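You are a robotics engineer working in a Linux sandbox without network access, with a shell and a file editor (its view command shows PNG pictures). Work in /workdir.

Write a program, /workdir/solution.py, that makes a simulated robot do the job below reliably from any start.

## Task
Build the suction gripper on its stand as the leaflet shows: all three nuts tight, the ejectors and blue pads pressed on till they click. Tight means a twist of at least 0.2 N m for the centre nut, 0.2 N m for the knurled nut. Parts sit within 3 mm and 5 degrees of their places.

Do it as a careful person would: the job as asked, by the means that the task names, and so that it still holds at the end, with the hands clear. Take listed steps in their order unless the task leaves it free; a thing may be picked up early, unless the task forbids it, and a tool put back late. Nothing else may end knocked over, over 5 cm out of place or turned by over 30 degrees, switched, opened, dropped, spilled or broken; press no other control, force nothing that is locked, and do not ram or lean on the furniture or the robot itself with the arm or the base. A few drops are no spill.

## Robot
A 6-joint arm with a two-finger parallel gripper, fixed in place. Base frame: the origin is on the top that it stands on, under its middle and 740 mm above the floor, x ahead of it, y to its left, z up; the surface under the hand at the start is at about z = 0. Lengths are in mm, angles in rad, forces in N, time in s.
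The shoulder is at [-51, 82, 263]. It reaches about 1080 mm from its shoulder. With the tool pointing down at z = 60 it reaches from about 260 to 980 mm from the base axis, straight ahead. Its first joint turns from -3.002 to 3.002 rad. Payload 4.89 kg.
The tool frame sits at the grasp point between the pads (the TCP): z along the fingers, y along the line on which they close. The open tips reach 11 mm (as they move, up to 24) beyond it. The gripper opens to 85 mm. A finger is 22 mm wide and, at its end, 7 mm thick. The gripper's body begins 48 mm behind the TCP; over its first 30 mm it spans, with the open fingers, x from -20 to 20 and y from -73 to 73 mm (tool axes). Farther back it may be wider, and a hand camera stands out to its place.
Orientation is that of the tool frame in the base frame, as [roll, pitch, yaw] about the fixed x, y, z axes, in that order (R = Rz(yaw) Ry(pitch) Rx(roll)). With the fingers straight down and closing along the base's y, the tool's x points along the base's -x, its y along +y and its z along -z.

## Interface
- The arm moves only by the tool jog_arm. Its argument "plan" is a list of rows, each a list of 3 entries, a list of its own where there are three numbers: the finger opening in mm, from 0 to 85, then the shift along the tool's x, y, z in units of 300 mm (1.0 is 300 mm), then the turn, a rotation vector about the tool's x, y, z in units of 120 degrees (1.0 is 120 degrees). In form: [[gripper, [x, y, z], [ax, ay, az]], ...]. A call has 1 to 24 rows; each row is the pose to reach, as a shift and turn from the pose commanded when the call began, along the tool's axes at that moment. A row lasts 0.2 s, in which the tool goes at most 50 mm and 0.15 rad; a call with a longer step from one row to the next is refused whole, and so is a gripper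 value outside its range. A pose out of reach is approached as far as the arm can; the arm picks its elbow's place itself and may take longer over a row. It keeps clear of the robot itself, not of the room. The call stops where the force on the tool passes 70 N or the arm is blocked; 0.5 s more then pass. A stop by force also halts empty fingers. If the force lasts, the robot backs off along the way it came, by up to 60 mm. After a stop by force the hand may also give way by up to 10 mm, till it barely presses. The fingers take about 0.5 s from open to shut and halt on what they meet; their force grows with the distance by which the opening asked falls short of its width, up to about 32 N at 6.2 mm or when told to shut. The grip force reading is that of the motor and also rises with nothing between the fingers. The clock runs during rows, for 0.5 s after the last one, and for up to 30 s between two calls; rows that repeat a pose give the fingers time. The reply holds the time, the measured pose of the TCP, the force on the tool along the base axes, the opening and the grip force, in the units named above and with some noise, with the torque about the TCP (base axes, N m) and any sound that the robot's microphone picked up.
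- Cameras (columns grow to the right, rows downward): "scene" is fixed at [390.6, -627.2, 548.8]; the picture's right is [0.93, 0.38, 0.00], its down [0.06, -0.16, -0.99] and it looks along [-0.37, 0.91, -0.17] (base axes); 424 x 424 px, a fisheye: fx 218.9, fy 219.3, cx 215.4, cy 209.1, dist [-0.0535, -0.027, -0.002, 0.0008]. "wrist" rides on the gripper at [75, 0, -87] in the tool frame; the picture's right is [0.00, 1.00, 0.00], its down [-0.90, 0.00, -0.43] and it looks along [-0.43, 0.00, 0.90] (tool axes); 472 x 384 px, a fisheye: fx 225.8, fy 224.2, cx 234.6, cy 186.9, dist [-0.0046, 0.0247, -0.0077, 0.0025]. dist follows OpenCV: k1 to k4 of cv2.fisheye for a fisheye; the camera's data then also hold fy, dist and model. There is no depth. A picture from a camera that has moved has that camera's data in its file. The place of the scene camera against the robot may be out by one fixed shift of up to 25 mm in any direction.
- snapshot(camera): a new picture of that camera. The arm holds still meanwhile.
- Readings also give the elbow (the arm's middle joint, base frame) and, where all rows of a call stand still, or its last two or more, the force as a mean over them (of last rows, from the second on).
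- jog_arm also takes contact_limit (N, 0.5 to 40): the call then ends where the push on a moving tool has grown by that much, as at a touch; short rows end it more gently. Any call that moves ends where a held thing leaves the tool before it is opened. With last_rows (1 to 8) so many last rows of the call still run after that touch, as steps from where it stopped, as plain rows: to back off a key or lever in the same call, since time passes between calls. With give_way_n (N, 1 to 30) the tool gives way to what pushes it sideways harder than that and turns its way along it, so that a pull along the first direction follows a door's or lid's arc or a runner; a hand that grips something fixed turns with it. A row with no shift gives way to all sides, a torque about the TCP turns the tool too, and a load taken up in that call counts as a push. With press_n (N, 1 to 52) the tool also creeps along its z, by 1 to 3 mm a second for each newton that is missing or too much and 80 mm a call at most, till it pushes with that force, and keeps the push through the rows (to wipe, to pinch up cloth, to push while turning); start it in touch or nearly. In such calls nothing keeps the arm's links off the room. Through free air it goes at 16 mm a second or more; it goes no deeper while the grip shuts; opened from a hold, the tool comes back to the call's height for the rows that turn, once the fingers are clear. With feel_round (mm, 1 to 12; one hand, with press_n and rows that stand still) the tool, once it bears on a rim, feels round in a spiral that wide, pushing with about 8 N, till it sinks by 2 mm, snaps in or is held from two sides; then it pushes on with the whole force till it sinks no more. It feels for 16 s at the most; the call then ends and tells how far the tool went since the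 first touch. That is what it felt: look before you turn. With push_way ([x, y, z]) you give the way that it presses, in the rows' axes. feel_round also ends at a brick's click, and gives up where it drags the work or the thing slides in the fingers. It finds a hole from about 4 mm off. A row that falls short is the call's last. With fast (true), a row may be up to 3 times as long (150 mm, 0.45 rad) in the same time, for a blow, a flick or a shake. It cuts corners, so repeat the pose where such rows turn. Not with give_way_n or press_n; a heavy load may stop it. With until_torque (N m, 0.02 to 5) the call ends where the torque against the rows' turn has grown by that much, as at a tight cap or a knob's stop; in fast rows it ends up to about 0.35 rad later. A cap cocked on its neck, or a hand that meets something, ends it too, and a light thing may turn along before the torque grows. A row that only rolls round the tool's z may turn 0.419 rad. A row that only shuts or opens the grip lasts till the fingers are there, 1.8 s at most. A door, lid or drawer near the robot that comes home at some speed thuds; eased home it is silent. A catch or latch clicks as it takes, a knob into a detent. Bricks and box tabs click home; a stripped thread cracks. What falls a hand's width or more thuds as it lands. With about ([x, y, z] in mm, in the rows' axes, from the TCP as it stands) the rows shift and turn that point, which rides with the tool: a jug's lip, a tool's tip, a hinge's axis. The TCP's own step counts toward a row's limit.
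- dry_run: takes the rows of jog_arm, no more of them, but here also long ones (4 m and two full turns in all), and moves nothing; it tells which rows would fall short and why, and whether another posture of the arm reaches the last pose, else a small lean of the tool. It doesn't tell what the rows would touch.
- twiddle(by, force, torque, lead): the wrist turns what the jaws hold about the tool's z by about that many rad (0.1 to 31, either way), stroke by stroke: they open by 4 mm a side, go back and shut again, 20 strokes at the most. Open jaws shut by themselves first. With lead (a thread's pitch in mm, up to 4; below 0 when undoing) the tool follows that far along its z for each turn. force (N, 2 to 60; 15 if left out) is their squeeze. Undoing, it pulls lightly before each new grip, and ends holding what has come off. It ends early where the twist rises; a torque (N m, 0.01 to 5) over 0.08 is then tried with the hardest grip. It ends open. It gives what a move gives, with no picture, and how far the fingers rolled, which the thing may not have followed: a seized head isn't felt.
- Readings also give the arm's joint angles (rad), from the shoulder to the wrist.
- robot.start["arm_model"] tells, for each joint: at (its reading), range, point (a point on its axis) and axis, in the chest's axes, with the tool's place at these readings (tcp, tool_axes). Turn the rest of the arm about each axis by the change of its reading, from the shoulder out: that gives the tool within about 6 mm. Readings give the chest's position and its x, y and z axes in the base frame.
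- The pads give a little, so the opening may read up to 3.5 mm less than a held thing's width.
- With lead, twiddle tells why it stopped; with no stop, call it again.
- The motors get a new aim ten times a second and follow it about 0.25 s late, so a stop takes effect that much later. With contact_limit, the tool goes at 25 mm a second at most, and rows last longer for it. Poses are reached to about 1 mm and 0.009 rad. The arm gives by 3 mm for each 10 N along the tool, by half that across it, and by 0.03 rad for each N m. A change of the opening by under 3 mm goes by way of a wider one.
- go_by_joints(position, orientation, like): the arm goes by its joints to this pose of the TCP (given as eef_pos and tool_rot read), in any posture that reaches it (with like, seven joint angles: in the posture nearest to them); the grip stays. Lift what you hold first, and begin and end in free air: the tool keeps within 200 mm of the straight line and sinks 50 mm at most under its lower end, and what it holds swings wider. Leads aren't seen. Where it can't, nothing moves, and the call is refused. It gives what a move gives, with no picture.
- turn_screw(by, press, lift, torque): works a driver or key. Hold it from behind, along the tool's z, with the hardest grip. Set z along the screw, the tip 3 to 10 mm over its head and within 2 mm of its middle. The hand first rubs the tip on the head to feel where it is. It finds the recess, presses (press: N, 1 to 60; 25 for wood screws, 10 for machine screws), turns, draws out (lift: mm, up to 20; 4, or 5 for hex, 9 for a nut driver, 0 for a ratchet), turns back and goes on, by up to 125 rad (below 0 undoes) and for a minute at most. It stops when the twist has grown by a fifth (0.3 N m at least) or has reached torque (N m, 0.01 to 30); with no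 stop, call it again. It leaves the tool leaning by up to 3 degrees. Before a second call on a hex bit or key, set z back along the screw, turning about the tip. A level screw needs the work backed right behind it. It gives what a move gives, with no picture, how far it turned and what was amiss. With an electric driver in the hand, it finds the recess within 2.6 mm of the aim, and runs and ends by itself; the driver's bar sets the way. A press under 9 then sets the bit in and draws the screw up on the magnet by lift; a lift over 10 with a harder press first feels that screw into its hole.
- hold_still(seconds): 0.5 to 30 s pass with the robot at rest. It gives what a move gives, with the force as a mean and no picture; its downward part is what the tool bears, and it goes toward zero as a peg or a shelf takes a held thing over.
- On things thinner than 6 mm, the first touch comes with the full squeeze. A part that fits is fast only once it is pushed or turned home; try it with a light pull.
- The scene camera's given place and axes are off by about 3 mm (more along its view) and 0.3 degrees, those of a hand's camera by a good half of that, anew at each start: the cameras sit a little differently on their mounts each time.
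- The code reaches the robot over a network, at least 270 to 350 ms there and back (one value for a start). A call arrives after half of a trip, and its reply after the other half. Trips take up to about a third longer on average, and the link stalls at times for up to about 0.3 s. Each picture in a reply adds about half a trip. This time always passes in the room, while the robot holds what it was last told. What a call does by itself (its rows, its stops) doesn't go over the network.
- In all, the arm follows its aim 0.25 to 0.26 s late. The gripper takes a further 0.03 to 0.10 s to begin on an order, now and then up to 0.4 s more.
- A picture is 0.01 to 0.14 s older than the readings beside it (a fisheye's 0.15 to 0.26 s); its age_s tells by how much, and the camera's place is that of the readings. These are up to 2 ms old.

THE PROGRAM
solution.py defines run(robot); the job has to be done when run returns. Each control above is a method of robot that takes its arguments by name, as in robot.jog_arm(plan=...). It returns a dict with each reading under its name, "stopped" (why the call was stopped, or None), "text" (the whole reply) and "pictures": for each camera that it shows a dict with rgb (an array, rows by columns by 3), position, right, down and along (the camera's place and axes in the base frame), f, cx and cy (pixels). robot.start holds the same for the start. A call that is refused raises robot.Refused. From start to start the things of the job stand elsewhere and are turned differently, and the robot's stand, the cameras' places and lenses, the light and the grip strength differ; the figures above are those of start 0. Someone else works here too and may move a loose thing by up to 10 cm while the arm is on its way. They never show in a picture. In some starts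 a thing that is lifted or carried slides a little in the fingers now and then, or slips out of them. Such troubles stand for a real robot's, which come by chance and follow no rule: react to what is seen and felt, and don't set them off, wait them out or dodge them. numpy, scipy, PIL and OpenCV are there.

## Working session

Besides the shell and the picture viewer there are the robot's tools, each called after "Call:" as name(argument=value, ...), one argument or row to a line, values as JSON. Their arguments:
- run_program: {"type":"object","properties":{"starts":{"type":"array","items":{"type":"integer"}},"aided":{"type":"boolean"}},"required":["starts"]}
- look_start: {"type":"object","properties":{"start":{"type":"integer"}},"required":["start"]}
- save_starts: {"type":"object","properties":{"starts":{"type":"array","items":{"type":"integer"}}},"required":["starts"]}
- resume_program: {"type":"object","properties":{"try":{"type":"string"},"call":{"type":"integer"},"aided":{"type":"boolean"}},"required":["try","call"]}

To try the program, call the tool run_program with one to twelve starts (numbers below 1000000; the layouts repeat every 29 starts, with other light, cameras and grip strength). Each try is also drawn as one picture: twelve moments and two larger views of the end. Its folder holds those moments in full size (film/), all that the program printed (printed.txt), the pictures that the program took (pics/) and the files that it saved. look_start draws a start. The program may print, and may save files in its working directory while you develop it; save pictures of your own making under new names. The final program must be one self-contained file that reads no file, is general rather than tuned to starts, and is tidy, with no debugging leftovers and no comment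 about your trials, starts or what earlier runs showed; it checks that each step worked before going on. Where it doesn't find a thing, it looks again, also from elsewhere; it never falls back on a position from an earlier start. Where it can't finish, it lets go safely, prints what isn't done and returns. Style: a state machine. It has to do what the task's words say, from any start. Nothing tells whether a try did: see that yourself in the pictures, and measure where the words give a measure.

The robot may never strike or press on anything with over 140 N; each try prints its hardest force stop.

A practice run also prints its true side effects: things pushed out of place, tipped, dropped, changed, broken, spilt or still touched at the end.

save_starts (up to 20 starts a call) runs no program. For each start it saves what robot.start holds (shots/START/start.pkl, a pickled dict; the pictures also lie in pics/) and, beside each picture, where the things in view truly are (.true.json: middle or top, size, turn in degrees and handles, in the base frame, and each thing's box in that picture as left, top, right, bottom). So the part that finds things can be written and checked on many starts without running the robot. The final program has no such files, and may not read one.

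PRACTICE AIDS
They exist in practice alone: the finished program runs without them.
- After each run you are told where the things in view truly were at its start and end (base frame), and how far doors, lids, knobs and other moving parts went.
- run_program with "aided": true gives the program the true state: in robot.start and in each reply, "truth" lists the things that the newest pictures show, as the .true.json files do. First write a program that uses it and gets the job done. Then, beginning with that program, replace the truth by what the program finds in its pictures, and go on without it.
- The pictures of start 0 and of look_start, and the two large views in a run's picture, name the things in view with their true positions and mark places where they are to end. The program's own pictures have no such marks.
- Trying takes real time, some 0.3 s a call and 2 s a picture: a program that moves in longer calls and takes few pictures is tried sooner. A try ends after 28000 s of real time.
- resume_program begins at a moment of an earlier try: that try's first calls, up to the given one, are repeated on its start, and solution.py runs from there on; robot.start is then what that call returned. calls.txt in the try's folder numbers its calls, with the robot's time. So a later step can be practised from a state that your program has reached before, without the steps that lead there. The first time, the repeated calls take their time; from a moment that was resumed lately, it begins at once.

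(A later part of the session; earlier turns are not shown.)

Call:
run_program(
  starts=[593,588,599,605,608,583,591,592,597,600,604,606],
  aided=true,
)

```text
start 593: the program ran to its end; ended at 2383 s after 961 calls; force stops 0; side effects: grip pad on the floor; picture: runs/033_start593/film.png
truly, at the start (base frame, mm): flange adapter middle [428.0, -84.0, 10.0], turned 131.0 degrees; cross beam middle [561.0, 128.0, 31.0], turned 131.0 degrees; pad plate middle [351.0, -252.0, 21.0], turned 116.0 degrees; pad plate middle [326.0, 136.0, 28.0], turned -58.0 degrees; centre nut middle [328.0, -154.0, 7.0], turned -80.0 degrees; knurled nut middle [175.0, 54.0, 7.0], turned 40.0 degrees; knurled nut middle [544.0, -32.0, 7.0], turned 149.0 degrees; vacuum ejector middle [678.0, 598.0, 18.0], turned -66.0 degrees; vacuum ejector middle [912.0, 323.0, 18.0], turned 55.0 degrees; suction pad middle [448.0, 277.0, 10.0], turned 70.0 degrees; suction pad middle [564.0, 357.0, 10.0], turned 72.0 degrees; leaflet middle [337.0, 452.0, 132.0], turned 36.0 degrees
truly, at the end (base frame, mm): flange adapter middle [548.0, 229.0, 60.0], turned -135.0 degrees; cross beam middle [549.0, 229.0, 87.0], turned -135.0 degrees; pad plate middle [635.0, 315.0, 103.0], turned 45.0 degrees; pad plate middle [462.0, 143.0, 103.0], turned -135.0 degrees; centre nut middle [549.0, 229.0, 89.0], turned -55.0 degrees; knurled nut middle [635.0, 315.0, 97.0], turned 106.0 degrees; knurled nut middle [462.0, 143.0, 97.0], turned 148.0 degrees; vacuum ejector middle [594.0, 274.0, 100.0], turned -135.0 degrees; vacuum ejector middle [503.0, 184.0, 100.0], turned 44.0 degrees; suction pad middle [486.0, 95.0, 126.0], turned 39.0 degrees; suction pad middle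 [683.0, 291.0, 126.0], turned -153.0 degrees; suction pad middle [510.0, 119.0, 126.0], turned 72.0 degrees; suction pad middle [414.0, 167.0, 126.0], turned 72.0 degrees; suction pad middle [659.0, 267.0, 126.0], turned -106.0 degrees; suction pad middle [438.0, 191.0, 126.0], turned -151.0 degrees; suction pad middle [586.0, 339.0, 126.0], turned 91.0 degrees
239 put_aside: the pad slipped out of the fingers
276 put_aside: the pad slipped out of the fingers
363 put_aside: the pad slipped out of the fingers
670 put_on: the pad plate slipped out of the fingers
682 INJECT drag tilt 1
709 dragged the pad plate toward the open
1350 INJECT ejector at [ 63.  -0. 149.]
1355 put_on: the ejector slipped out of the fingers
1366 fasten: the ejector isn't in its seat
1513 INJECT pad at [-107.  -50.  149.]
1517 put_on: the pad slipped out of the fingers
1529 fasten: the pad isn't in its seat
1627 pick: the fingers didn't close on the pad
1666 INJECT pad at [ 63. 125. 243.]
1670 put_aside: the pad slipped out of the fingers
1718 put_aside: the pad has turned in the fingers
1726 put_aside: the pad has turned in the fingers
1742 INJECT drag tilt 73
1761 dragged the pad toward the open
1926 pick: the fingers didn't close on the pad
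1956 put_aside: the pad slipped out of the fingers
2376 the pad is nowhere to be seen
not done: pad

start 588: the program ran to its end; ended at 1564 s after 600 calls; force stops 1, the hardest at 70 N; side effects: none; picture: runs/033_start588/film.png
truly, at the start (base frame, mm): flange adapter middle [406.0, 279.0, 10.0], turned -57.0 degrees; cross beam middle [336.0, 491.0, 26.0], turned 69.0 degrees; pad plate middle [371.0, 115.0, 21.0], turned 125.0 degrees; pad plate middle [217.0, 243.0, 29.0], turned -65.0 degrees; centre nut middle [221.0, 321.0, 7.0], turned 44.0 degrees; knurled nut middle [293.0, 169.0, 7.0], turned 1.0 degrees; knurled nut middle [350.0, 28.0, 7.0], turned -115.0 degrees; vacuum ejector middle [97.0, 520.0, 18.0], turned 14.0 degrees; vacuum ejector middle [226.0, 571.0, 18.0], turned 180.0 degrees; suction pad middle [288.0, 795.0, 10.0], turned 58.0 degrees; suction pad middle [300.0, 670.0, 10.0], turned 180.0 degrees; suction pad middle [348.0, 714.0, 10.0], turned -44.0 degrees; suction pad middle [171.0, 830.0, 18.0], turned 5.0 degrees; suction pad middle [291.0, 715.0, 10.0], turned -136.0 degrees; suction pad middle [228.0, 506.0, 20.0], turned -97.0 degrees; suction pad middle [442.0, 691.0, 10.0], turned -127.0 degrees
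truly, at the end (base frame, mm): flange adapter middle [225.0, 450.0, 60.0], turned -90.0 degrees; cross beam middle [225.0, 449.0, 87.0], turned 90.0 degrees; pad plate middle [225.0, 327.0, 103.0], turned 90.0 degrees; pad plate middle [225.0, 571.0, 103.0], turned -90.0 degrees; centre nut middle [225.0, 450.0, 89.0], turned 21.0 degrees; knurled nut middle [225.0, 327.0, 97.0], turned -1.0 degrees; knurled nut middle [225.0, 571.0, 97.0], turned -61.0 degrees; vacuum ejector middle [225.0, 385.0, 100.0], turned -90.0 degrees; vacuum ejector middle [226.0, 513.0, 100.0], turned 90.0 degrees; suction pad middle [174.0, 554.0, 126.0], turned 119.0 degrees; suction pad middle [174.0, 310.0, 126.0], turned 90.0 degrees; suction pad middle [276.0, 554.0, 126.0], turned -45.0 degrees; suction pad middle [174.0, 588.0, 126.0], turned 3.0 degrees; suction pad middle [276.0, 344.0, 126.0], turned -76.0 degrees; suction pad middle [276.0, 310.0, 126.0], turned -139.0 degrees; suction pad middle [276.0, 588.0, 126.0], turned -95.0 degrees
116 INJECT pad plate at [294. 189.  38.]
121 put_aside: the pad plate slipped out of the fingers
314 INJECT centre nut at [-107.   93.   95.]
319 put_on: the centre nut slipped out of the fingers
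1267 INJECT pad at [-139.  -52.  148.]
1272 put_on: the pad slipped out of the fingers
the gripper is built

start 599: the program ran to its end; ended at 1787 s after 714 calls; force stops 0; side effects: none; picture: runs/033_start599/film.png
truly, at the start (base frame, mm): flange adapter middle [533.0, 8.0, 10.0], turned 28.0 degrees; cross beam middle [464.0, 196.0, 26.0], turned -99.0 degrees; pad plate middle [227.0, -170.0, 28.0], turned -55.0 degrees; pad plate middle [414.0, -75.0, 21.0], turned -145.0 degrees; centre nut middle [577.0, -55.0, 7.0], turned 173.0 degrees; knurled nut middle [371.0, 117.0, 7.0], turned 126.0 degrees; knurled nut middle [262.0, -196.0, 7.0], turned -96.0 degrees; vacuum ejector middle [769.0, 301.0, 18.0], turned -167.0 degrees; vacuum ejector middle [722.0, 253.0, 18.0], turned 93.0 degrees; suction pad middle [607.0, 324.0, 10.0], turned -94.0 degrees; suction pad middle [685.0, 568.0, 10.0], turned -123.0 degrees; suction pad middle [818.0, 611.0, 10.0], turned 137.0 degrees; suction pad middle [602.0, 112.0, 10.0], turned -38.0 degrees; suction pad middle [736.0, 420.0, 18.0], turned -70.0 degrees; suction pad middle [879.0, 631.0, 10.0], turned 39.0 degrees
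truly, at the end (base frame, mm): flange adapter middle [548.0, 230.0, 60.0], turned 45.0 degrees; cross beam middle [548.0, 230.0, 87.0], turned 45.0 degrees; pad plate middle [634.0, 316.0, 103.0], turned 45.0 degrees; pad plate middle [462.0, 144.0, 103.0], turned -135.0 degrees; centre nut middle [548.0, 230.0, 89.0], turned 179.0 degrees; knurled nut middle [462.0, 143.0, 97.0], turned 122.0 degrees; knurled nut middle [634.0, 316.0, 97.0], turned -15.0 degrees; vacuum ejector middle [593.0, 275.0, 100.0], turned 45.0 degrees; vacuum ejector middle [503.0, 184.0, 100.0], turned 46.0 degrees; suction pad middle [414.0, 168.0, 126.0], turned -3.0 degrees; suction pad middle [438.0, 192.0, 126.0], turned -84.0 degrees; suction pad middle [610.0, 364.0, 126.0], turned -123.0 degrees; suction pad middle [586.0, 340.0, 126.0], turned 135.0 degrees; suction pad middle [486.0, 95.0, 126.0], turned -11.0 degrees; suction pad middle [658.0, 268.0, 126.0], turned -102.0 degrees; suction pad middle [510.0, 119.0, 126.0], turned -151.0 degrees
267 INJECT cross beam at [-10.   6. 118.]
272 put_on: the cross beam slipped out of the fingers
302 INJECT flip cross beam
307 put_on: the cross beam slipped out of the fingers
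664 dragged the pad plate toward the open
1027 pick: the knurled nut isn't where it was
1415 INJECT pad at [100. 110. 127.]
1419 put_on: the pad slipped out of the fingers
1495 INJECT drag tilt 73
1516 dragged the pad toward the open
1621 INJECT pad at [ 19. 110.  90.]
1626 put_on: the pad slipped out of the fingers
the gripper is built

start 605: the program ran to its end; ended at 1547 s after 604 calls; force stops 0; side effects: none; picture: runs/033_start605/film.png
truly, at the start (base frame, mm): flange adapter middle [435.0, 83.0, 10.0], turned -133.0 degrees; cross beam middle [597.0, 110.0, 33.0], turned 45.0 degrees; pad plate middle [246.0, 131.0, 31.0], turned -14.0 degrees; pad plate middle [347.0, -114.0, 21.0], turned -154.0 degrees; centre nut middle [468.0, -97.0, 7.0], turned -20.0 degrees; knurled nut middle [298.0, 151.0, 7.0], turned 62.0 degrees; knurled nut middle [560.0, 166.0, 7.0], turned -15.0 degrees; vacuum ejector middle [846.0, 565.0, 18.0], turned 132.0 degrees; vacuum ejector middle [707.0, 277.0, 18.0], turned 128.0 degrees; suction pad middle [483.0, 382.0, 10.0], turned 95.0 degrees; suction pad middle [602.0, 431.0, 18.0], turned 153.0 degrees; suction pad middle [768.0, 382.0, 10.0], turned -98.0 degrees; suction pad middle [851.0, 418.0, 10.0], turned 143.0 degrees; suction pad middle [573.0, 368.0, 10.0], turned 179.0 degrees; suction pad middle [573.0, 293.0, 10.0], turned -22.0 degrees; suction pad middle [683.0, 417.0, 18.0], turned -169.0 degrees
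truly, at the end (base frame, mm): flange adapter middle [477.0, 230.0, 60.0], turned -135.0 degrees; cross beam middle [477.0, 230.0, 87.0], turned 45.0 degrees; pad plate middle [391.0, 144.0, 103.0], turned -135.0 degrees; pad plate middle [563.0, 315.0, 103.0], turned -135.0 degrees; centre nut middle [477.0, 230.0, 89.0], turned -18.0 degrees; knurled nut middle [563.0, 316.0, 97.0], turned 73.0 degrees; knurled nut middle [391.0, 144.0, 97.0], turned -51.0 degrees; vacuum ejector middle [523.0, 275.0, 100.0], turned -135.0 degrees; vacuum ejector middle [432.0, 184.0, 100.0], turned -137.0 degrees; suction pad middle [342.0, 168.0, 126.0], turned 123.0 degrees; suction pad middle [367.0, 192.0, 126.0], turned 151.0 degrees; suction pad middle [611.0, 291.0, 126.0], turned -95.0 degrees; suction pad middle [539.0, 364.0, 126.0], turned 147.0 degrees; suction pad middle [515.0, 340.0, 126.0], turned 168.0 degrees; suction pad middle [414.0, 96.0, 126.0], turned 81.0 degrees; suction pad middle [587.0, 267.0, 126.0], turned 163.0 degrees
191 pick: the fingers didn't close on the pad
218 put_aside: the ejector has turned in the fingers
256 INJECT pad at [120.  67.  90.]
260 put_aside: the pad slipped out of the fingers
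342 put_aside: the pad has turned in the fingers
392 INJECT pad at [249. 117.  41.]
397 put_aside: the pad slipped out of the fingers
1267 INJECT ejector at [-64.   0. 151.]
1272 put_on: the ejector slipped out of the fingers
the gripper is built

start 608: the program ran to its end; ended at 2255 s after 952 calls; force stops 0; side effects: none; picture: runs/033_start608/film.png
truly, at the start (base frame, mm): flange adapter middle [581.0, 130.0, 10.0], turned 88.0 degrees; cross beam middle [634.0, 74.0, 33.0], turned 45.0 degrees; pad plate middle [468.0, -49.0, 21.0], turned -139.0 degrees; pad plate middle [318.0, -249.0, 21.0], turned 173.0 degrees; centre nut middle [443.0, -156.0, 7.0], turned -116.0 degrees; knurled nut middle [382.0, 89.0, 7.0], turned -164.0 degrees; knurled nut middle [448.0, 41.0, 7.0], turned -71.0 degrees; vacuum ejector middle [699.0, 61.0, 18.0], turned -178.0 degrees; vacuum ejector middle [646.0, 199.0, 18.0], turned 175.0 degrees; suction pad middle [630.0, 286.0, 10.0], turned -143.0 degrees; suction pad middle [511.0, 324.0, 10.0], turned 33.0 degrees; suction pad middle [682.0, 256.0, 10.0], turned -144.0 degrees; suction pad middle [714.0, 415.0, 18.0], turned -49.0 degrees; suction pad middle [634.0, 308.0, 10.0], turned 1.0 degrees; suction pad middle [706.0, 361.0, 18.0], turned -76.0 degrees; suction pad middle [829.0, 331.0, 10.0], turned -71.0 degrees
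truly, at the end (base frame, mm): flange adapter middle [513.0, 194.0, 60.0], turned 45.0 degrees; cross beam middle [513.0, 194.0, 87.0], turned 45.0 degrees; pad plate middle [426.0, 108.0, 103.0], turned -135.0 degrees; pad plate middle [599.0, 280.0, 103.0], turned -135.0 degrees; centre nut middle [513.0, 194.0, 89.0], turned -80.0 degrees; knurled nut middle [427.0, 108.0, 97.0], turned 166.0 degrees; knurled nut middle [599.0, 280.0, 97.0], turned -64.0 degrees; vacuum ejector middle [468.0, 149.0, 100.0], turned -134.0 degrees; vacuum ejector middle [558.0, 239.0, 100.0], turned -135.0 degrees; suction pad middle [378.0, 132.0, 126.0], turned 118.0 degrees; suction pad middle [450.0, 60.0, 126.0], turned 33.0 degrees; suction pad middle [474.0, 84.0, 126.0], turned -86.0 degrees; suction pad middle [623.0, 232.0, 126.0], turned -76.0 degrees; suction pad middle [551.0, 304.0, 126.0], turned 177.0 degrees; suction pad middle [402.0, 156.0, 126.0], turned -98.0 degrees; suction pad middle [647.0, 256.0, 126.0], turned -70.0 degrees
372 INJECT ejector at [ 249. -106.   40.]
376 put_aside: the ejector slipped out of the fingers
495 INJECT centre nut at [  1.  -0. 121.]
500 put_on: the centre nut slipped out of the fingers
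747 put_on: the pad plate slipped out of the fingers
820 INJECT knurled nut at [-124.   -0.  130.]
825 put_on: the knurled nut slipped out of the fingers
837 fasten: the knurled nut isn't in its seat
872 INJECT drag tilt 93
895 dragged the knurled nut toward the open
1024 put_aside: the knurled nut slipped out of the fingers
1762 put_aside: the pad has turned in the fingers
1829 put_aside: the pad has turned in the fingers
1864 put_aside: the pad has turned in the fingers
1920 put_aside: the pad has turned in the fingers
2159 put_aside: the pad has turned in the fingers
the gripper is built

start 583: the program ran to its end; ended at 1599 s after 625 calls; force stops 0; side effects: none; picture: runs/033_start583/film.png
truly, at the start (base frame, mm): flange adapter middle [459.0, 348.0, 10.0], turned 68.0 degrees; cross beam middle [318.0, 469.0, 26.0], turned -18.0 degrees; pad plate middle [316.0, 107.0, 31.0], turned 4.0 degrees; pad plate middle [225.0, 332.0, 32.0], turned 38.0 degrees; centre nut middle [332.0, 384.0, 7.0], turned 128.0 degrees; knurled nut middle [356.0, 248.0, 7.0], turned 50.0 degrees; knurled nut middle [398.0, 89.0, 7.0], turned 59.0 degrees; vacuum ejector middle [89.0, 866.0, 18.0], turned 133.0 degrees; vacuum ejector middle [440.0, 808.0, 18.0], turned 107.0 degrees; suction pad middle [390.0, 755.0, 10.0], turned 166.0 degrees; suction pad middle [173.0, 582.0, 10.0], turned 7.0 degrees; suction pad middle [241.0, 671.0, 10.0], turned -89.0 degrees; suction pad middle [431.0, 916.0, 10.0], turned -131.0 degrees; suction pad middle [42.0, 777.0, 10.0], turned 69.0 degrees; suction pad middle [318.0, 604.0, 20.0], turned 124.0 degrees; suction pad middle [354.0, 943.0, 10.0], turned 43.0 degrees
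truly, at the end (base frame, mm): flange adapter middle [275.0, 549.0, 60.0], turned 90.0 degrees; cross beam middle [275.0, 549.0, 87.0], turned -90.0 degrees; pad plate middle [274.0, 671.0, 103.0], turned 90.0 degrees; pad plate middle [274.0, 427.0, 103.0], turned 90.0 degrees; centre nut middle [275.0, 550.0, 89.0], turned 159.0 degrees; knurled nut middle [275.0, 427.0, 97.0], turned 54.0 degrees; knurled nut middle [275.0, 671.0, 97.0], turned -151.0 degrees; vacuum ejector middle [275.0, 613.0, 100.0], turned 91.0 degrees; vacuum ejector middle [275.0, 485.0, 100.0], turned 92.0 degrees; suction pad middle [325.0, 654.0, 126.0], turned 137.0 degrees; suction pad middle [223.0, 410.0, 126.0], turned 9.0 degrees; suction pad middle [325.0, 688.0, 126.0], turned -88.0 degrees; suction pad middle [223.0, 654.0, 126.0], turned -161.0 degrees; suction pad middle [223.0, 688.0, 126.0], turned 40.0 degrees; suction pad middle [325.0, 410.0, 126.0], turned -146.0 degrees; suction pad middle [325.0, 444.0, 126.0], turned 134.0 degrees
283 INJECT flip cross beam
288 put_on: the cross beam slipped out of the fingers
596 INJECT pad plate at [-188.   71.  143.]
600 put_on: the pad plate slipped out of the fingers
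650 pick: the pad plate slipped out of the fingers
656 INJECT drag tilt 1
677 dragged the pad plate toward the open
1024 pick: the knurled nut isn't where it was
the gripper is built

start 591: the program ran to its end; ended at 2167 s after 887 calls; force stops 0; side effects: none; picture: runs/033_start591/film.png
truly, at the start (base frame, mm): flange adapter middle [457.0, 274.0, 10.0], turned 60.0 degrees; cross beam middle [357.0, 489.0, 22.0], turned 95.0 degrees; pad plate middle [401.0, 222.0, 21.0], turned -155.0 degrees; pad plate middle [429.0, 88.0, 21.0], turned 71.0 degrees; centre nut middle [202.0, 382.0, 7.0], turned 144.0 degrees; knurled nut middle [263.0, 385.0, 7.0], turned -27.0 degrees; knurled nut middle [328.0, 337.0, 7.0], turned 98.0 degrees; vacuum ejector middle [469.0, 679.0, 18.0], turned -123.0 degrees; suction pad middle [508.0, 571.0, 10.0], turned -56.0 degrees; suction pad middle [293.0, 629.0, 9.0], turned -108.0 degrees; suction pad middle [417.0, 751.0, 10.0], turned 146.0 degrees; suction pad middle [247.0, 620.0, 10.0], turned -66.0 degrees; suction pad middle [424.0, 698.0, 10.0], turned -97.0 degrees; suction pad middle [387.0, 854.0, 10.0], turned -85.0 degrees
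truly, at the end (base frame, mm): flange adapter middle [274.0, 500.0, 60.0], turned 90.0 degrees; cross beam middle [274.0, 500.0, 87.0], turned 90.0 degrees; pad plate middle [274.0, 377.0, 103.0], turned -90.0 degrees; pad plate middle [274.0, 621.0, 103.0], turned 90.0 degrees; centre nut middle [274.0, 500.0, 89.0], turned 140.0 degrees; knurled nut middle [274.0, 378.0, 97.0], turned -83.0 degrees; knurled nut middle [275.0, 622.0, 97.0], turned -7.0 degrees; vacuum ejector middle [274.0, 436.0, 100.0], turned 89.0 degrees; vacuum ejector middle [275.0, 564.0, 100.0], turned 90.0 degrees; suction pad middle [325.0, 394.0, 126.0], turned -27.0 degrees; suction pad middle [223.0, 395.0, 126.0], turned 50.0 degrees; suction pad middle [325.0, 360.0, 126.0], turned -30.0 degrees; suction pad middle [325.0, 638.0, 126.0], turned 144.0 degrees; suction pad middle [223.0, 361.0, 126.0], turned -65.0 degrees; suction pad middle [223.0, 605.0, 126.0], turned 168.0 degrees; suction pad middle [325.0, 604.0, 126.0], turned -95.0 degrees
196 INJECT ejector at [298. 174.  38.]
201 put_aside: the ejector slipped out of the fingers
222 pick: the fingers didn't close on the knurled nut
261 put_aside: the pad slipped out of the fingers
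458 pick: the cross beam slipped out of the fingers
741 put_on: the pad plate slipped out of the fingers
752 INJECT drag tilt 1
770 dragged the pad plate toward the open
828 pick: the pad plate slipped out of the fingers
853 put_on: the pad plate slipped out of the fingers
859 INJECT drag tilt 0
879 dragged the pad plate toward the open
916 put_on: the pad plate slipped out of the fingers
923 INJECT drag tilt 2
948 dragged the pad plate toward the open
1024 put_on: the knurled nut slipped out of the fingers
1030 INJECT drag tilt 0
1050 dragged the knurled nut toward the open
1314 INJECT knurled nut at [-85. 170. 116.]
1319 put_aside: the knurled nut slipped out of the fingers
1392 put_aside: the knurled nut slipped out of the fingers
1399 INJECT drag tilt 0
1420 dragged the knurled nut toward the open
1674 INJECT ejector at [-65.  -1. 115.]
1678 put_on: the ejector slipped out of the fingers
1690 fasten: the ejector isn't in its seat
1882 put_on: the ejector slipped out of the fingers
the gripper is built

start 592: the program ran to its end; ended at 1437 s after 540 calls; force stops 0; side effects: none; picture: runs/033_start592/film.png
truly, at the start (base frame, mm): flange adapter middle [306.0, -185.0, 10.0], turned 20.0 degrees; cross beam middle [668.0, 110.0, 33.0], turned 45.0 degrees; pad plate middle [387.0, 192.0, 21.0], turned 134.0 degrees; pad plate middle [448.0, 24.0, 23.0], turned 122.0 degrees; centre nut middle [638.0, 176.0, 7.0], turned 64.0 degrees; knurled nut middle [432.0, 143.0, 7.0], turned -72.0 degrees; knurled nut middle [433.0, -104.0, 7.0], turned -33.0 degrees; vacuum ejector middle [824.0, 349.0, 18.0], turned 79.0 degrees; suction pad middle [536.0, 92.0, 10.0], turned -149.0 degrees; suction pad middle [782.0, 315.0, 10.0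], turned 146.0 degrees; suction pad middle [477.0, 310.0, 10.0], turned 114.0 degrees; suction pad middle [566.0, 378.0, 10.0], turned 119.0 degrees; suction pad middle [658.0, 289.0, 10.0], turned -118.0 degrees
truly, at the end (base frame, mm): flange adapter middle [548.0, 230.0, 60.0], turned 45.0 degrees; cross beam middle [548.0, 230.0, 87.0], turned 45.0 degrees; pad plate middle [634.0, 316.0, 103.0], turned 45.0 degrees; pad plate middle [461.0, 143.0, 103.0], turned 45.0 degrees; centre nut middle [548.0, 230.0, 89.0], turned 34.0 degrees; knurled nut middle [461.0, 143.0, 97.0], turned -63.0 degrees; knurled nut middle [634.0, 316.0, 97.0], turned -1.0 degrees; vacuum ejector middle [503.0, 184.0, 100.0], turned 45.0 degrees; vacuum ejector middle [593.0, 275.0, 100.0], turned 45.0 degrees; suction pad middle [485.0, 95.0, 126.0], turned -179.0 degrees; suction pad middle [585.0, 339.0, 126.0], turned -162.0 degrees; suction pad middle [609.0, 364.0, 126.0], turned -70.0 degrees; suction pad middle [658.0, 268.0, 126.0], turned 116.0 degrees; suction pad middle [413.0, 167.0, 126.0], turned 116.0 degrees; suction pad middle [682.0, 292.0, 126.0], turned 163.0 degrees; suction pad middle [437.0, 191.0, 126.0], turned 119.0 degrees
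the gripper is built

start 597: the program ran to its end; ended at 1911 s after 768 calls; force stops 1, the hardest at 70 N; side effects: none; picture: runs/033_start597/film.png
truly, at the start (base frame, mm): flange adapter middle [429.0, 94.0, 10.0], turned -31.0 degrees; cross beam middle [445.0, 500.0, 33.0], turned 90.0 degrees; pad plate middle [375.0, 271.0, 32.0], turned 44.0 degrees; pad plate middle [241.0, 408.0, 28.0], turned 177.0 degrees; centre nut middle [486.0, 203.0, 7.0], turned 24.0 degrees; knurled nut middle [339.0, 351.0, 7.0], turned 81.0 degrees; vacuum ejector middle [378.0, 660.0, 18.0], turned 130.0 degrees; vacuum ejector middle [265.0, 970.0, 18.0], turned -151.0 degrees; suction pad middle [279.0, 921.0, 18.0], turned -133.0 degrees; suction pad middle [155.0, 843.0, 10.0], turned -113.0 degrees; suction pad middle [484.0, 677.0, 10.0], turned -173.0 degrees; suction pad middle [245.0, 651.0, 10.0], turned 128.0 degrees; suction pad middle [366.0, 730.0, 10.0], turned 140.0 degrees; suction pad middle [353.0, 587.0, 10.0], turned 119.0 degrees; suction pad middle [419.0, 799.0, 10.0], turned -30.0 degrees; suction pad middle [225.0, 749.0, 18.0], turned 75.0 degrees
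truly, at the end (base frame, mm): flange adapter middle [275.0, 499.0, 60.0], turned 90.0 degrees; cross beam middle [275.0, 499.0, 87.0], turned 90.0 degrees; pad plate middle [274.0, 378.0, 103.0], turned -90.0 degrees; pad plate middle [275.0, 621.0, 103.0], turned 90.0 degrees; centre nut middle [275.0, 500.0, 89.0], turned 20.0 degrees; knurled nut middle [275.0, 377.0, 97.0], turned 87.0 degrees; knurled nut middle [275.0, 621.0, 97.0], turned 129.0 degrees; vacuum ejector middle [275.0, 435.0, 100.0], turned 90.0 degrees; vacuum ejector middle [275.0, 563.0, 100.0], turned 90.0 degrees; suction pad middle [224.0, 604.0, 126.0], turned -132.0 degrees; suction pad middle [224.0, 638.0, 126.0], turned -117.0 degrees; suction pad middle [325.0, 395.0, 127.0], turned -146.0 degrees; suction pad middle [325.0, 361.0, 126.0], turned 102.0 degrees; suction pad middle [326.0, 604.0, 126.0], turned 141.0 degrees; suction pad middle [223.0, 361.0, 126.0], turned 119.0 degrees; suction pad middle [326.0, 638.0, 127.0], turned -31.0 degrees
840 INJECT flip pad plate
845 put_on: the pad plate slipped out of the fingers
862 INJECT drag tilt 1
888 dragged the pad plate toward the open
908 pick: the pad plate isn't where it was
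930 INJECT pad plate at [-386. -155.   98.]
935 put_on: the pad plate slipped out of the fingers
956 INJECT pad plate at [-324. -134.  104.]
961 put_on: the pad plate slipped out of the fingers
969 INJECT drag tilt 1
989 dragged the pad plate toward the open
1050 INJECT pad plate at [-187. -103.  159.]
1055 put_on: the pad plate slipped out of the fingers
1062 INJECT drag tilt 0
1087 dragged the pad plate toward the open
the gripper is built

start 600: the program ran to its end; ended at 1858 s after 716 calls; force stops 0; side effects: none; picture: runs/033_start600/film.png
truly, at the start (base frame, mm): flange adapter middle [421.0, -87.0, 10.0], turned 143.0 degrees; cross beam middle [597.0, 110.0, 33.0], turned 45.0 degrees; pad plate middle [274.0, -80.0, 28.0], turned -52.0 degrees; pad plate middle [398.0, 79.0, 30.0], turned -20.0 degrees; centre nut middle [534.0, 120.0, 7.0], turned 54.0 degrees; knurled nut middle [275.0, -123.0, 9.0], turned -58.0 degrees; vacuum ejector middle [649.0, 566.0, 18.0], turned -27.0 degrees; vacuum ejector middle [826.0, 436.0, 18.0], turned 32.0 degrees; suction pad middle [664.0, 610.0, 10.0], turned 130.0 degrees; suction pad middle [588.0, 485.0, 10.0], turned -56.0 degrees; suction pad middle [594.0, 323.0, 10.0], turned -179.0 degrees; suction pad middle [770.0, 243.0, 10.0], turned 160.0 degrees; suction pad middle [514.0, 197.0, 20.0], turned 106.0 degrees; suction pad middle [859.0, 362.0, 10.0], turned 162.0 degrees; suction pad middle [380.0, 313.0, 10.0], turned -17.0 degrees; suction pad middle [472.0, 420.0, 10.0], turned 27.0 degrees
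truly, at the end (base frame, mm): flange adapter middle [477.0, 230.0, 60.0], turned -135.0 degrees; cross beam middle [477.0, 230.0, 87.0], turned 45.0 degrees; pad plate middle [390.0, 143.0, 103.0], turned -135.0 degrees; pad plate middle [563.0, 316.0, 103.0], turned -135.0 degrees; centre nut middle [477.0, 230.0, 89.0], turned 44.0 degrees; knurled nut middle [563.0, 316.0, 97.0], turned -35.0 degrees; knurled nut middle [391.0, 143.0, 97.0], turned -34.0 degrees; vacuum ejector middle [432.0, 184.0, 100.0], turned 45.0 degrees; vacuum ejector middle [522.0, 275.0, 100.0], turned 45.0 degrees; suction pad middle [539.0, 364.0, 126.0], turned 132.0 degrees; suction pad middle [515.0, 340.0, 126.0], turned 11.0 degrees; suction pad middle [438.0, 119.0, 126.0], turned -180.0 degrees; suction pad middle [587.0, 268.0, 126.0], turned 157.0 degrees; suction pad middle [414.0, 95.0, 126.0], turned -44.0 degrees; suction pad middle [611.0, 292.0, 126.0], turned 160.0 degrees; suction pad middle [342.0, 167.0, 127.0], turned -46.0 degrees
289 INJECT knurled nut at [-179. -106.   39.]
293 put_aside: the knurled nut slipped out of the fingers
362 put_on: the flange adapter didn't go on
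666 INJECT pad plate at [-248. -159.   45.]
671 put_aside: the pad plate slipped out of the fingers
1603 fasten: the pad isn't in its seat
1638 pick: the fingers didn't close on the pad
1724 put_aside: the pad has turned in the fingers
the gripper is built

start 604: the program ran to its end; ended at 939 s after 432 calls; force stops 0; side effects: grip beam on the floor; picture: runs/033_start604/film.png
truly, at the start (base frame, mm): flange adapter middle [340.0, 195.0, 10.0], turned 55.0 degrees; cross beam middle [739.0, 176.0, 32.0], turned 62.0 degrees; pad plate middle [325.0, -143.0, 21.0], turned 76.0 degrees; pad plate middle [451.0, 102.0, 21.0], turned 67.0 degrees; centre nut middle [179.0, -75.0, 7.0], turned -173.0 degrees; knurled nut middle [573.0, -43.0, 7.0], turned -62.0 degrees; knurled nut middle [474.0, -50.0, 7.0], turned -149.0 degrees; vacuum ejector middle [602.0, 560.0, 18.0], turned 8.0 degrees; vacuum ejector middle [646.0, 322.0, 18.0], turned -20.0 degrees; suction pad middle [574.0, 385.0, 10.0], turned 159.0 degrees; suction pad middle [551.0, 300.0, 20.0], turned 4.0 degrees; suction pad middle [939.0, 438.0, 10.0], turned -128.0 degrees; suction pad middle [868.0, 296.0, 10.0], turned 154.0 degrees; suction pad middle [761.0, 339.0, 10.0], turned -99.0 degrees; suction pad middle [388.0, 275.0, 10.0], turned 69.0 degrees; suction pad middle [550.0, 427.0, 10.0], turned 73.0 degrees
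truly, at the end (base frame, mm): flange adapter middle [548.0, 230.0, 60.0], turned 45.0 degrees; cross beam middle [1146.0, -119.0, -723.0], turned -8.0 degrees; pad plate middle [325.0, -143.0, 21.0], turned 76.0 degrees; pad plate middle [300.0, -258.0, 21.0], turned -77.0 degrees; centre nut middle [179.0, -75.0, 7.0], turned -173.0 degrees; knurled nut middle [573.0, -43.0, 7.0], turned -62.0 degrees; knurled nut middle [474.0, -50.0, 7.0], turned -149.0 degrees; vacuum ejector middle [602.0, 560.0, 18.0], turned 8.0 degrees; vacuum ejector middle [608.0, 473.0, 18.0], turned 146.0 degrees; suction pad middle [524.0, 362.0, 10.0], turned 167.0 degrees; suction pad middle [479.0, 319.0, 10.0], turned 3.0 degrees; suction pad middle [648.0, 517.0, 10.0], turned -111.0 degrees; suction pad middle [868.0, 296.0, 10.0], turned 154.0 degrees; suction pad middle [761.0, 339.0, 10.0], turned -99.0 degrees; suction pad middle [388.0, 275.0, 10.0], turned 69.0 degrees; suction pad middle [550.0, 427.0, 10.0], turned 73.0 degrees
142 put_aside: the pad plate slipped out of the fingers
196 INJECT pad at [ 77. 110.  38.]
200 put_aside: the pad slipped out of the fingers
273 INJECT flange adapter at [-173.  123.   72.]
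278 put_on: the flange adapter slipped out of the fingers
343 put_on: the cross beam slipped out of the fingers
888 pick: the cross beam isn't where it was
931 the cross beam is nowhere to be seen
not done: cross beam, centre nut, pad plate, pad plate, knurled nut, knurled nut, ejector, ejector, pad, pad, pad, pad, pad, pad, pad, pad

start 606: the program ran to its end; ended at 2819 s after 1188 calls; force stops 0; side effects: none; picture: runs/033_start606/film.png
truly, at the start (base frame, mm): flange adapter middle [407.0, 37.0, 10.0], turned 99.0 degrees; cross beam middle [412.0, 458.0, 31.0], turned 98.0 degrees; pad plate middle [277.0, 334.0, 23.0], turned 58.0 degrees; pad plate middle [460.0, 207.0, 21.0], turned -81.0 degrees; centre nut middle [494.0, 294.0, 7.0], turned -171.0 degrees; knurled nut middle [388.0, 140.0, 7.0], turned 161.0 degrees; knurled nut middle [508.0, 358.0, 7.0], turned -55.0 degrees; vacuum ejector middle [453.0, 682.0, 18.0], turned 111.0 degrees; vacuum ejector middle [350.0, 663.0, 18.0], turned 143.0 degrees; suction pad middle [403.0, 724.0, 10.0], turned 64.0 degrees; suction pad middle [337.0, 801.0, 10.0], turned 16.0 degrees; suction pad middle [281.0, 642.0, 10.0], turned 20.0 degrees; suction pad middle [141.0, 898.0, 10.0], turned 28.0 degrees; suction pad middle [423.0, 845.0, 10.0], turned -149.0 degrees; suction pad middle [297.0, 538.0, 20.0], turned -47.0 degrees; suction pad middle [207.0, 764.0, 18.0], turned -68.0 degrees
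truly, at the end (base frame, mm): flange adapter middle [275.0, 500.0, 60.0], turned 89.0 degrees; cross beam middle [275.0, 499.0, 87.0], turned 90.0 degrees; pad plate middle [274.0, 622.0, 103.0], turned 90.0 degrees; pad plate middle [275.0, 377.0, 103.0], turned -90.0 degrees; centre nut middle [275.0, 500.0, 89.0], turned 20.0 degrees; knurled nut middle [275.0, 377.0, 97.0], turned -116.0 degrees; knurled nut middle [275.0, 621.0, 97.0], turned -66.0 degrees; vacuum ejector middle [275.0, 563.0, 100.0], turned 92.0 degrees; vacuum ejector middle [275.0, 435.0, 100.0], turned -89.0 degrees; suction pad middle [325.0, 605.0, 126.0], turned 93.0 degrees; suction pad middle [223.0, 604.0, 126.0], turned 76.0 degrees; suction pad middle [224.0, 360.0, 126.0], turned 48.0 degrees; suction pad middle [223.0, 638.0, 126.0], turned 29.0 degrees; suction pad middle [325.0, 639.0, 126.0], turned 165.0 degrees; suction pad middle [326.0, 360.0, 126.0], turned -109.0 degrees; suction pad middle [223.0, 394.0, 126.0], turned -66.0 degrees
141 pick: the pad isn't where it was
362 INJECT centre nut at [  0.   1. 122.]
367 put_on: the centre nut slipped out of the fingers
379 fasten: the centre nut isn't in its seat
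384 INJECT drag tilt 0
405 dragged the centre nut toward the open
695 INJECT knurled nut at [-136. -205.  155.]
700 put_on: the knurled nut slipped out of the fingers
747 INJECT knurled nut at [-213.  -70.  152.]
751 put_on: the knurled nut slipped out of the fingers
757 INJECT drag tilt 0
783 dragged the knurled nut toward the open
1300 pick: the ejector isn't where it was
1363 put_on: the ejector slipped out of the fingers
1369 INJECT drag tilt 90
1389 dragged the ejector toward the open
1538 dragged the ejector toward the open
1725 pick: the pad isn't where it was
1799 put_aside: the pad has turned in the fingers
1931 put_aside: the pad has turned in the fingers
1963 put_aside: the pad has turned in the fingers
1970 put_aside: the pad has turned in the fingers
2057 put_aside: the pad has turned in the fingers
2108 put_aside: the pad has turned in the fingers
2159 put_aside: the pad has turned in the fingers
2163 put_aside: the pad has turned in the fingers
2317 pick: the pad isn't where it was
2394 put_aside: the pad has turned in the fingers
2443 put_aside: the pad slipped out of the fingers
2549 put_aside: the pad has turned in the fingers
the gripper is built
```

```bash
cd /workdir; cat tmp/w.sh; grep -n -i "force" runs/033_start588/log.txt runs/033_start597/log.txt | cut -c1-250 | head; echo; tmp/w.sh 033_start604 315 350 | cut -c1-220 | head -40
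```

```text
#!/bin/bash
# w.sh run_start t0 t1
awk -v a=$2 -v b=$3 '$1>=a && $1<=b' /workdir/runs/$1/log.txt | sed 's/array//g; s/np.float64//g; s/  */ /g; s/\[ /[/g; s/; the commanded pose.*//; s/worldlean/wl/' | cut -c1-${4:-170}
runs/033_start588/log.txt:177:  520.7     reply ['stopped: the force on the tool passed its limit at 70 N (the readings are from after the stop); the commanded ', 'fingers rolled: 0.0', 'strokes: 0']
runs/033_start597/log.txt:272:  880.2     reply ['stopped in row 1: the force on the tool passed its limit at 70 N (the readings are from after the stop); the c']

 316.6 settle [-0.77 -0.17 0.26 -0.09 -0. 0.03] 6.1 s
 318.9 press 10 {} off [-0.25 -0.5 22.14] tilt 0.1 yaw -0.0 F [0.42 0.02 -1.29]
 321.3 press 10 {} off [0.37 -0.47 0.34] tilt 0.0 yaw -0.0 F [-0.84 0.48 2.3 ]
 322.5 press 2 {} off [-0.02 -0.49 0.34] tilt 0.1 yaw -0.0 F [1.39 0.49 3.73]
 325.7 look 50
 325.7 height 0.5 [-0.15 -0.59 0.5 0.04 -0.06 0.68] 
 325.7 SAY the flange adapter is on
 325.7 plan cross beam [736.07 174.93 15.62] tilt 6 aside False ('cost 0.2 sq 1 flip 0 open 52 back 48 wl 6', 'tip', ([0., 0., 2.])) cpu 0.0
 328.7 look 51
 328.7 refresh True [1.57 -1.72 -1.16 0.05 -0.63 0.26]
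 331.1 settle [0.27 0.21 0.03 0.06 0.14 0.27] 2.4 s
 335.3 feel [-0.42 -0.15 0.57]
 336.5 grip 29.0 40.0 [0.09 0.5 0.05]
 336.5 look 52
 336.5 hold q 1.00 change [0.76 0.33 -0.5 0.25 -0.04 -0.2 ] mid [-0.32 -0.25 18.42] w 40.0
 338.7 feel [-0.29 1. -0.29]
 341.7 reply ['heard: thud', 'stopped in row 8: the held thing left the tool
 343.1 SAY put_on: the cross beam slipped out of the fingers
```

View /workdir/runs/033_start604/film.png

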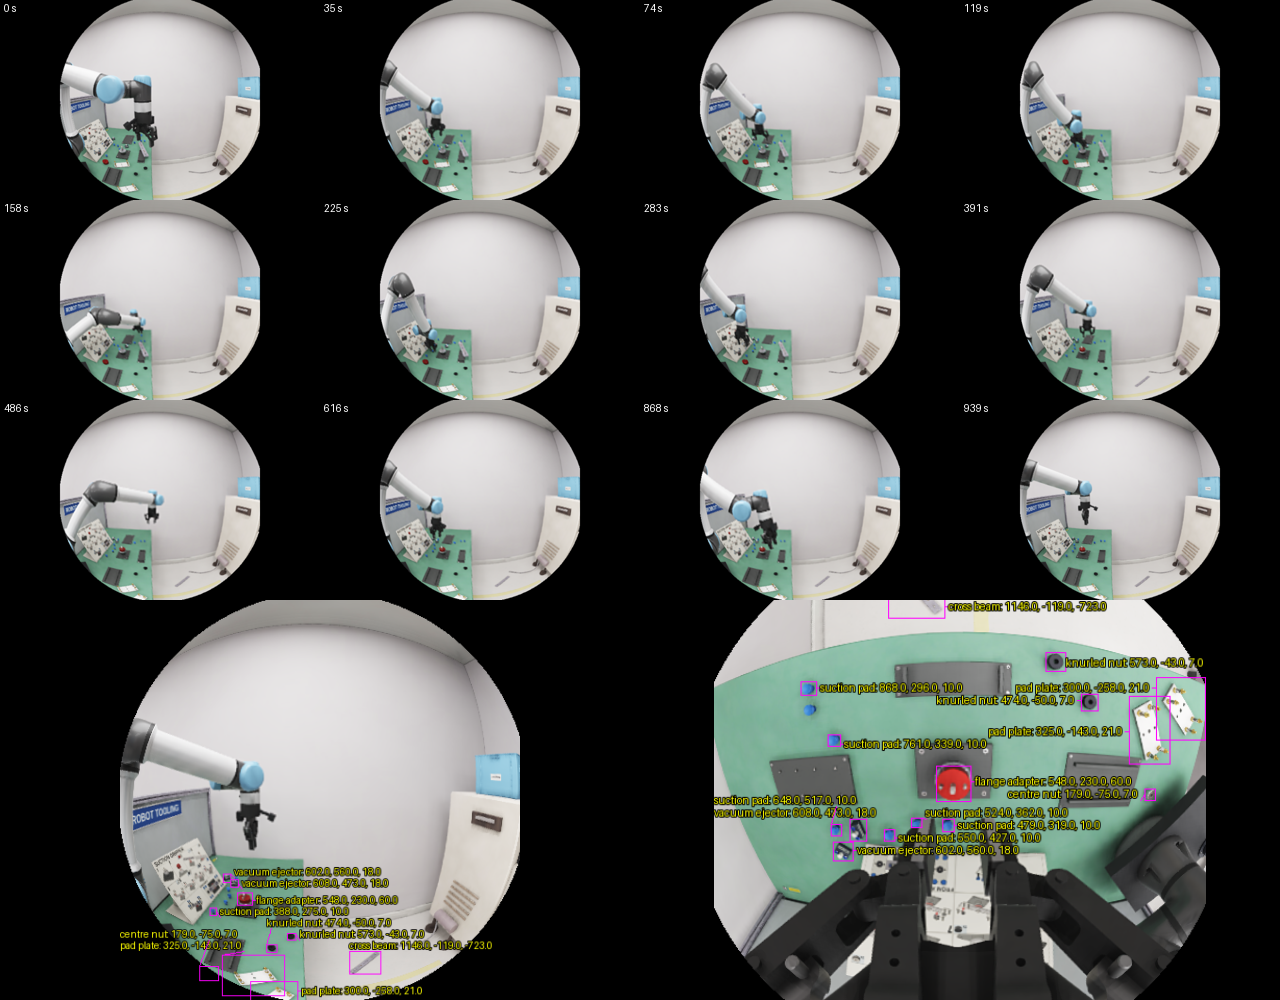

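```bash
cd /workdir; sed -n 170,176p runs/033_start604/calls.txt | cut -c1-200; tmp/w.sh 033_start588 440 560 200 | head -40; echo; tmp/w.sh 033_start597 855 890 200 | head -30
```

```text
170 335.3 s jog_arm
171 336.5 s jog_arm
172 336.8 s snapshot
173 338.7 s jog_arm
174 341.7 s jog_arm
175 343.1 s jog_arm
176 344.5 s jog_arm
 499.3 reply ['fingers rolled: 19.024', 'strokes: 7']
 499.3 twiddle 31 tool [0.24 0.27 29.2 ] w 40.5
 501.0 look 56
 501.0 height -1.45 [-0.73 -0.69 -1.45 0.03 -0.04 -0. ] 
 509.7 settle [0.14 0.03 -0.07 0.03 -0.11 0.08] 6.9 s
 512.4 feel [-0.46 0.23 0.03]
 520.7 reply ['stopped: the force on the tool passed its limit at 70 N (the readings are from after the stop); the commanded ', 'fingers rolled: 0.0', 'strokes: 0']
 520.7 twiddle 31 tool [0.44 0.17 26.8 ] w 26.7
 522.3 look 57
 522.3 height 0.77 [0.2 -0.16 0.77 0.01 -0.01 0. ] 
 530.7 settle [0.16 0.27 -1. 0.09 0.11 0.04] 6.8 s
 533.4 feel [-0.24 -0.23 -0.3 ]
 547.8 reply ['fingers rolled: 0.785', 'strokes: 2', 'stopped: the twist at the wrist rose to the torque asked for']
 547.8 twiddle 31 tool [0.04 0.37 28.6 ] w 40.6
 549.5 look 58
 549.5 height 1.09 [-0.2 0.16 1.09 -0.01 0.01 -0. ] 
 551.3 look 59
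 558.2 look 60
 558.2 built [('cross beam', ([-0.93, 0. , -0.19, -0.02, 0.07, 0.07]))]
 558.2 SAY the centre nut is on
 558.2 plan pad plate [370.9 114.17 -0.61] tilt 0 aside False ('cost 0.9 sq 1 flip 0 open 68 back 48 wl 0', 'tip', ([0., -0., 3.])) cpu 0.0

 862.5 look 115
 862.5 detect 2 [('pad plate', ([387.84, 175.75, -0.73]), 1), ('knurled nut', ([390.93, 242.49, 0. ]), 0)]
 862.5 plan pad plate [387.84 175.75 -0.73] tilt 1 aside False ('cost 0.9 sq 1 flip 0 open 68 back 48 wl 0', 'tip', ([0., -0., 3.])) cpu 0.0
 862.5 INJECT drag
 862.5 drag pad plate [387.84 175.75 -0.73] 1 (0, 71, ([31.98, -14.22, 0. ]), ([4.89, -40.74, 5.48]))
 879.1 feel [-0.45 0.22 0.08]
 880.2 reply ['stopped in row 1: the force on the tool passed its limit at 70 N (the readings are from after the stop); the c']
 880.2 grip 0 22.4 [-1.07 -0.21 3.49]
 882.5 feel touched [-19.34 -7.9 -3.42]
 883.6 feel touched [-0.03 0.15 -14. ]
 888.1 SAY dragged the pad plate toward the open
```

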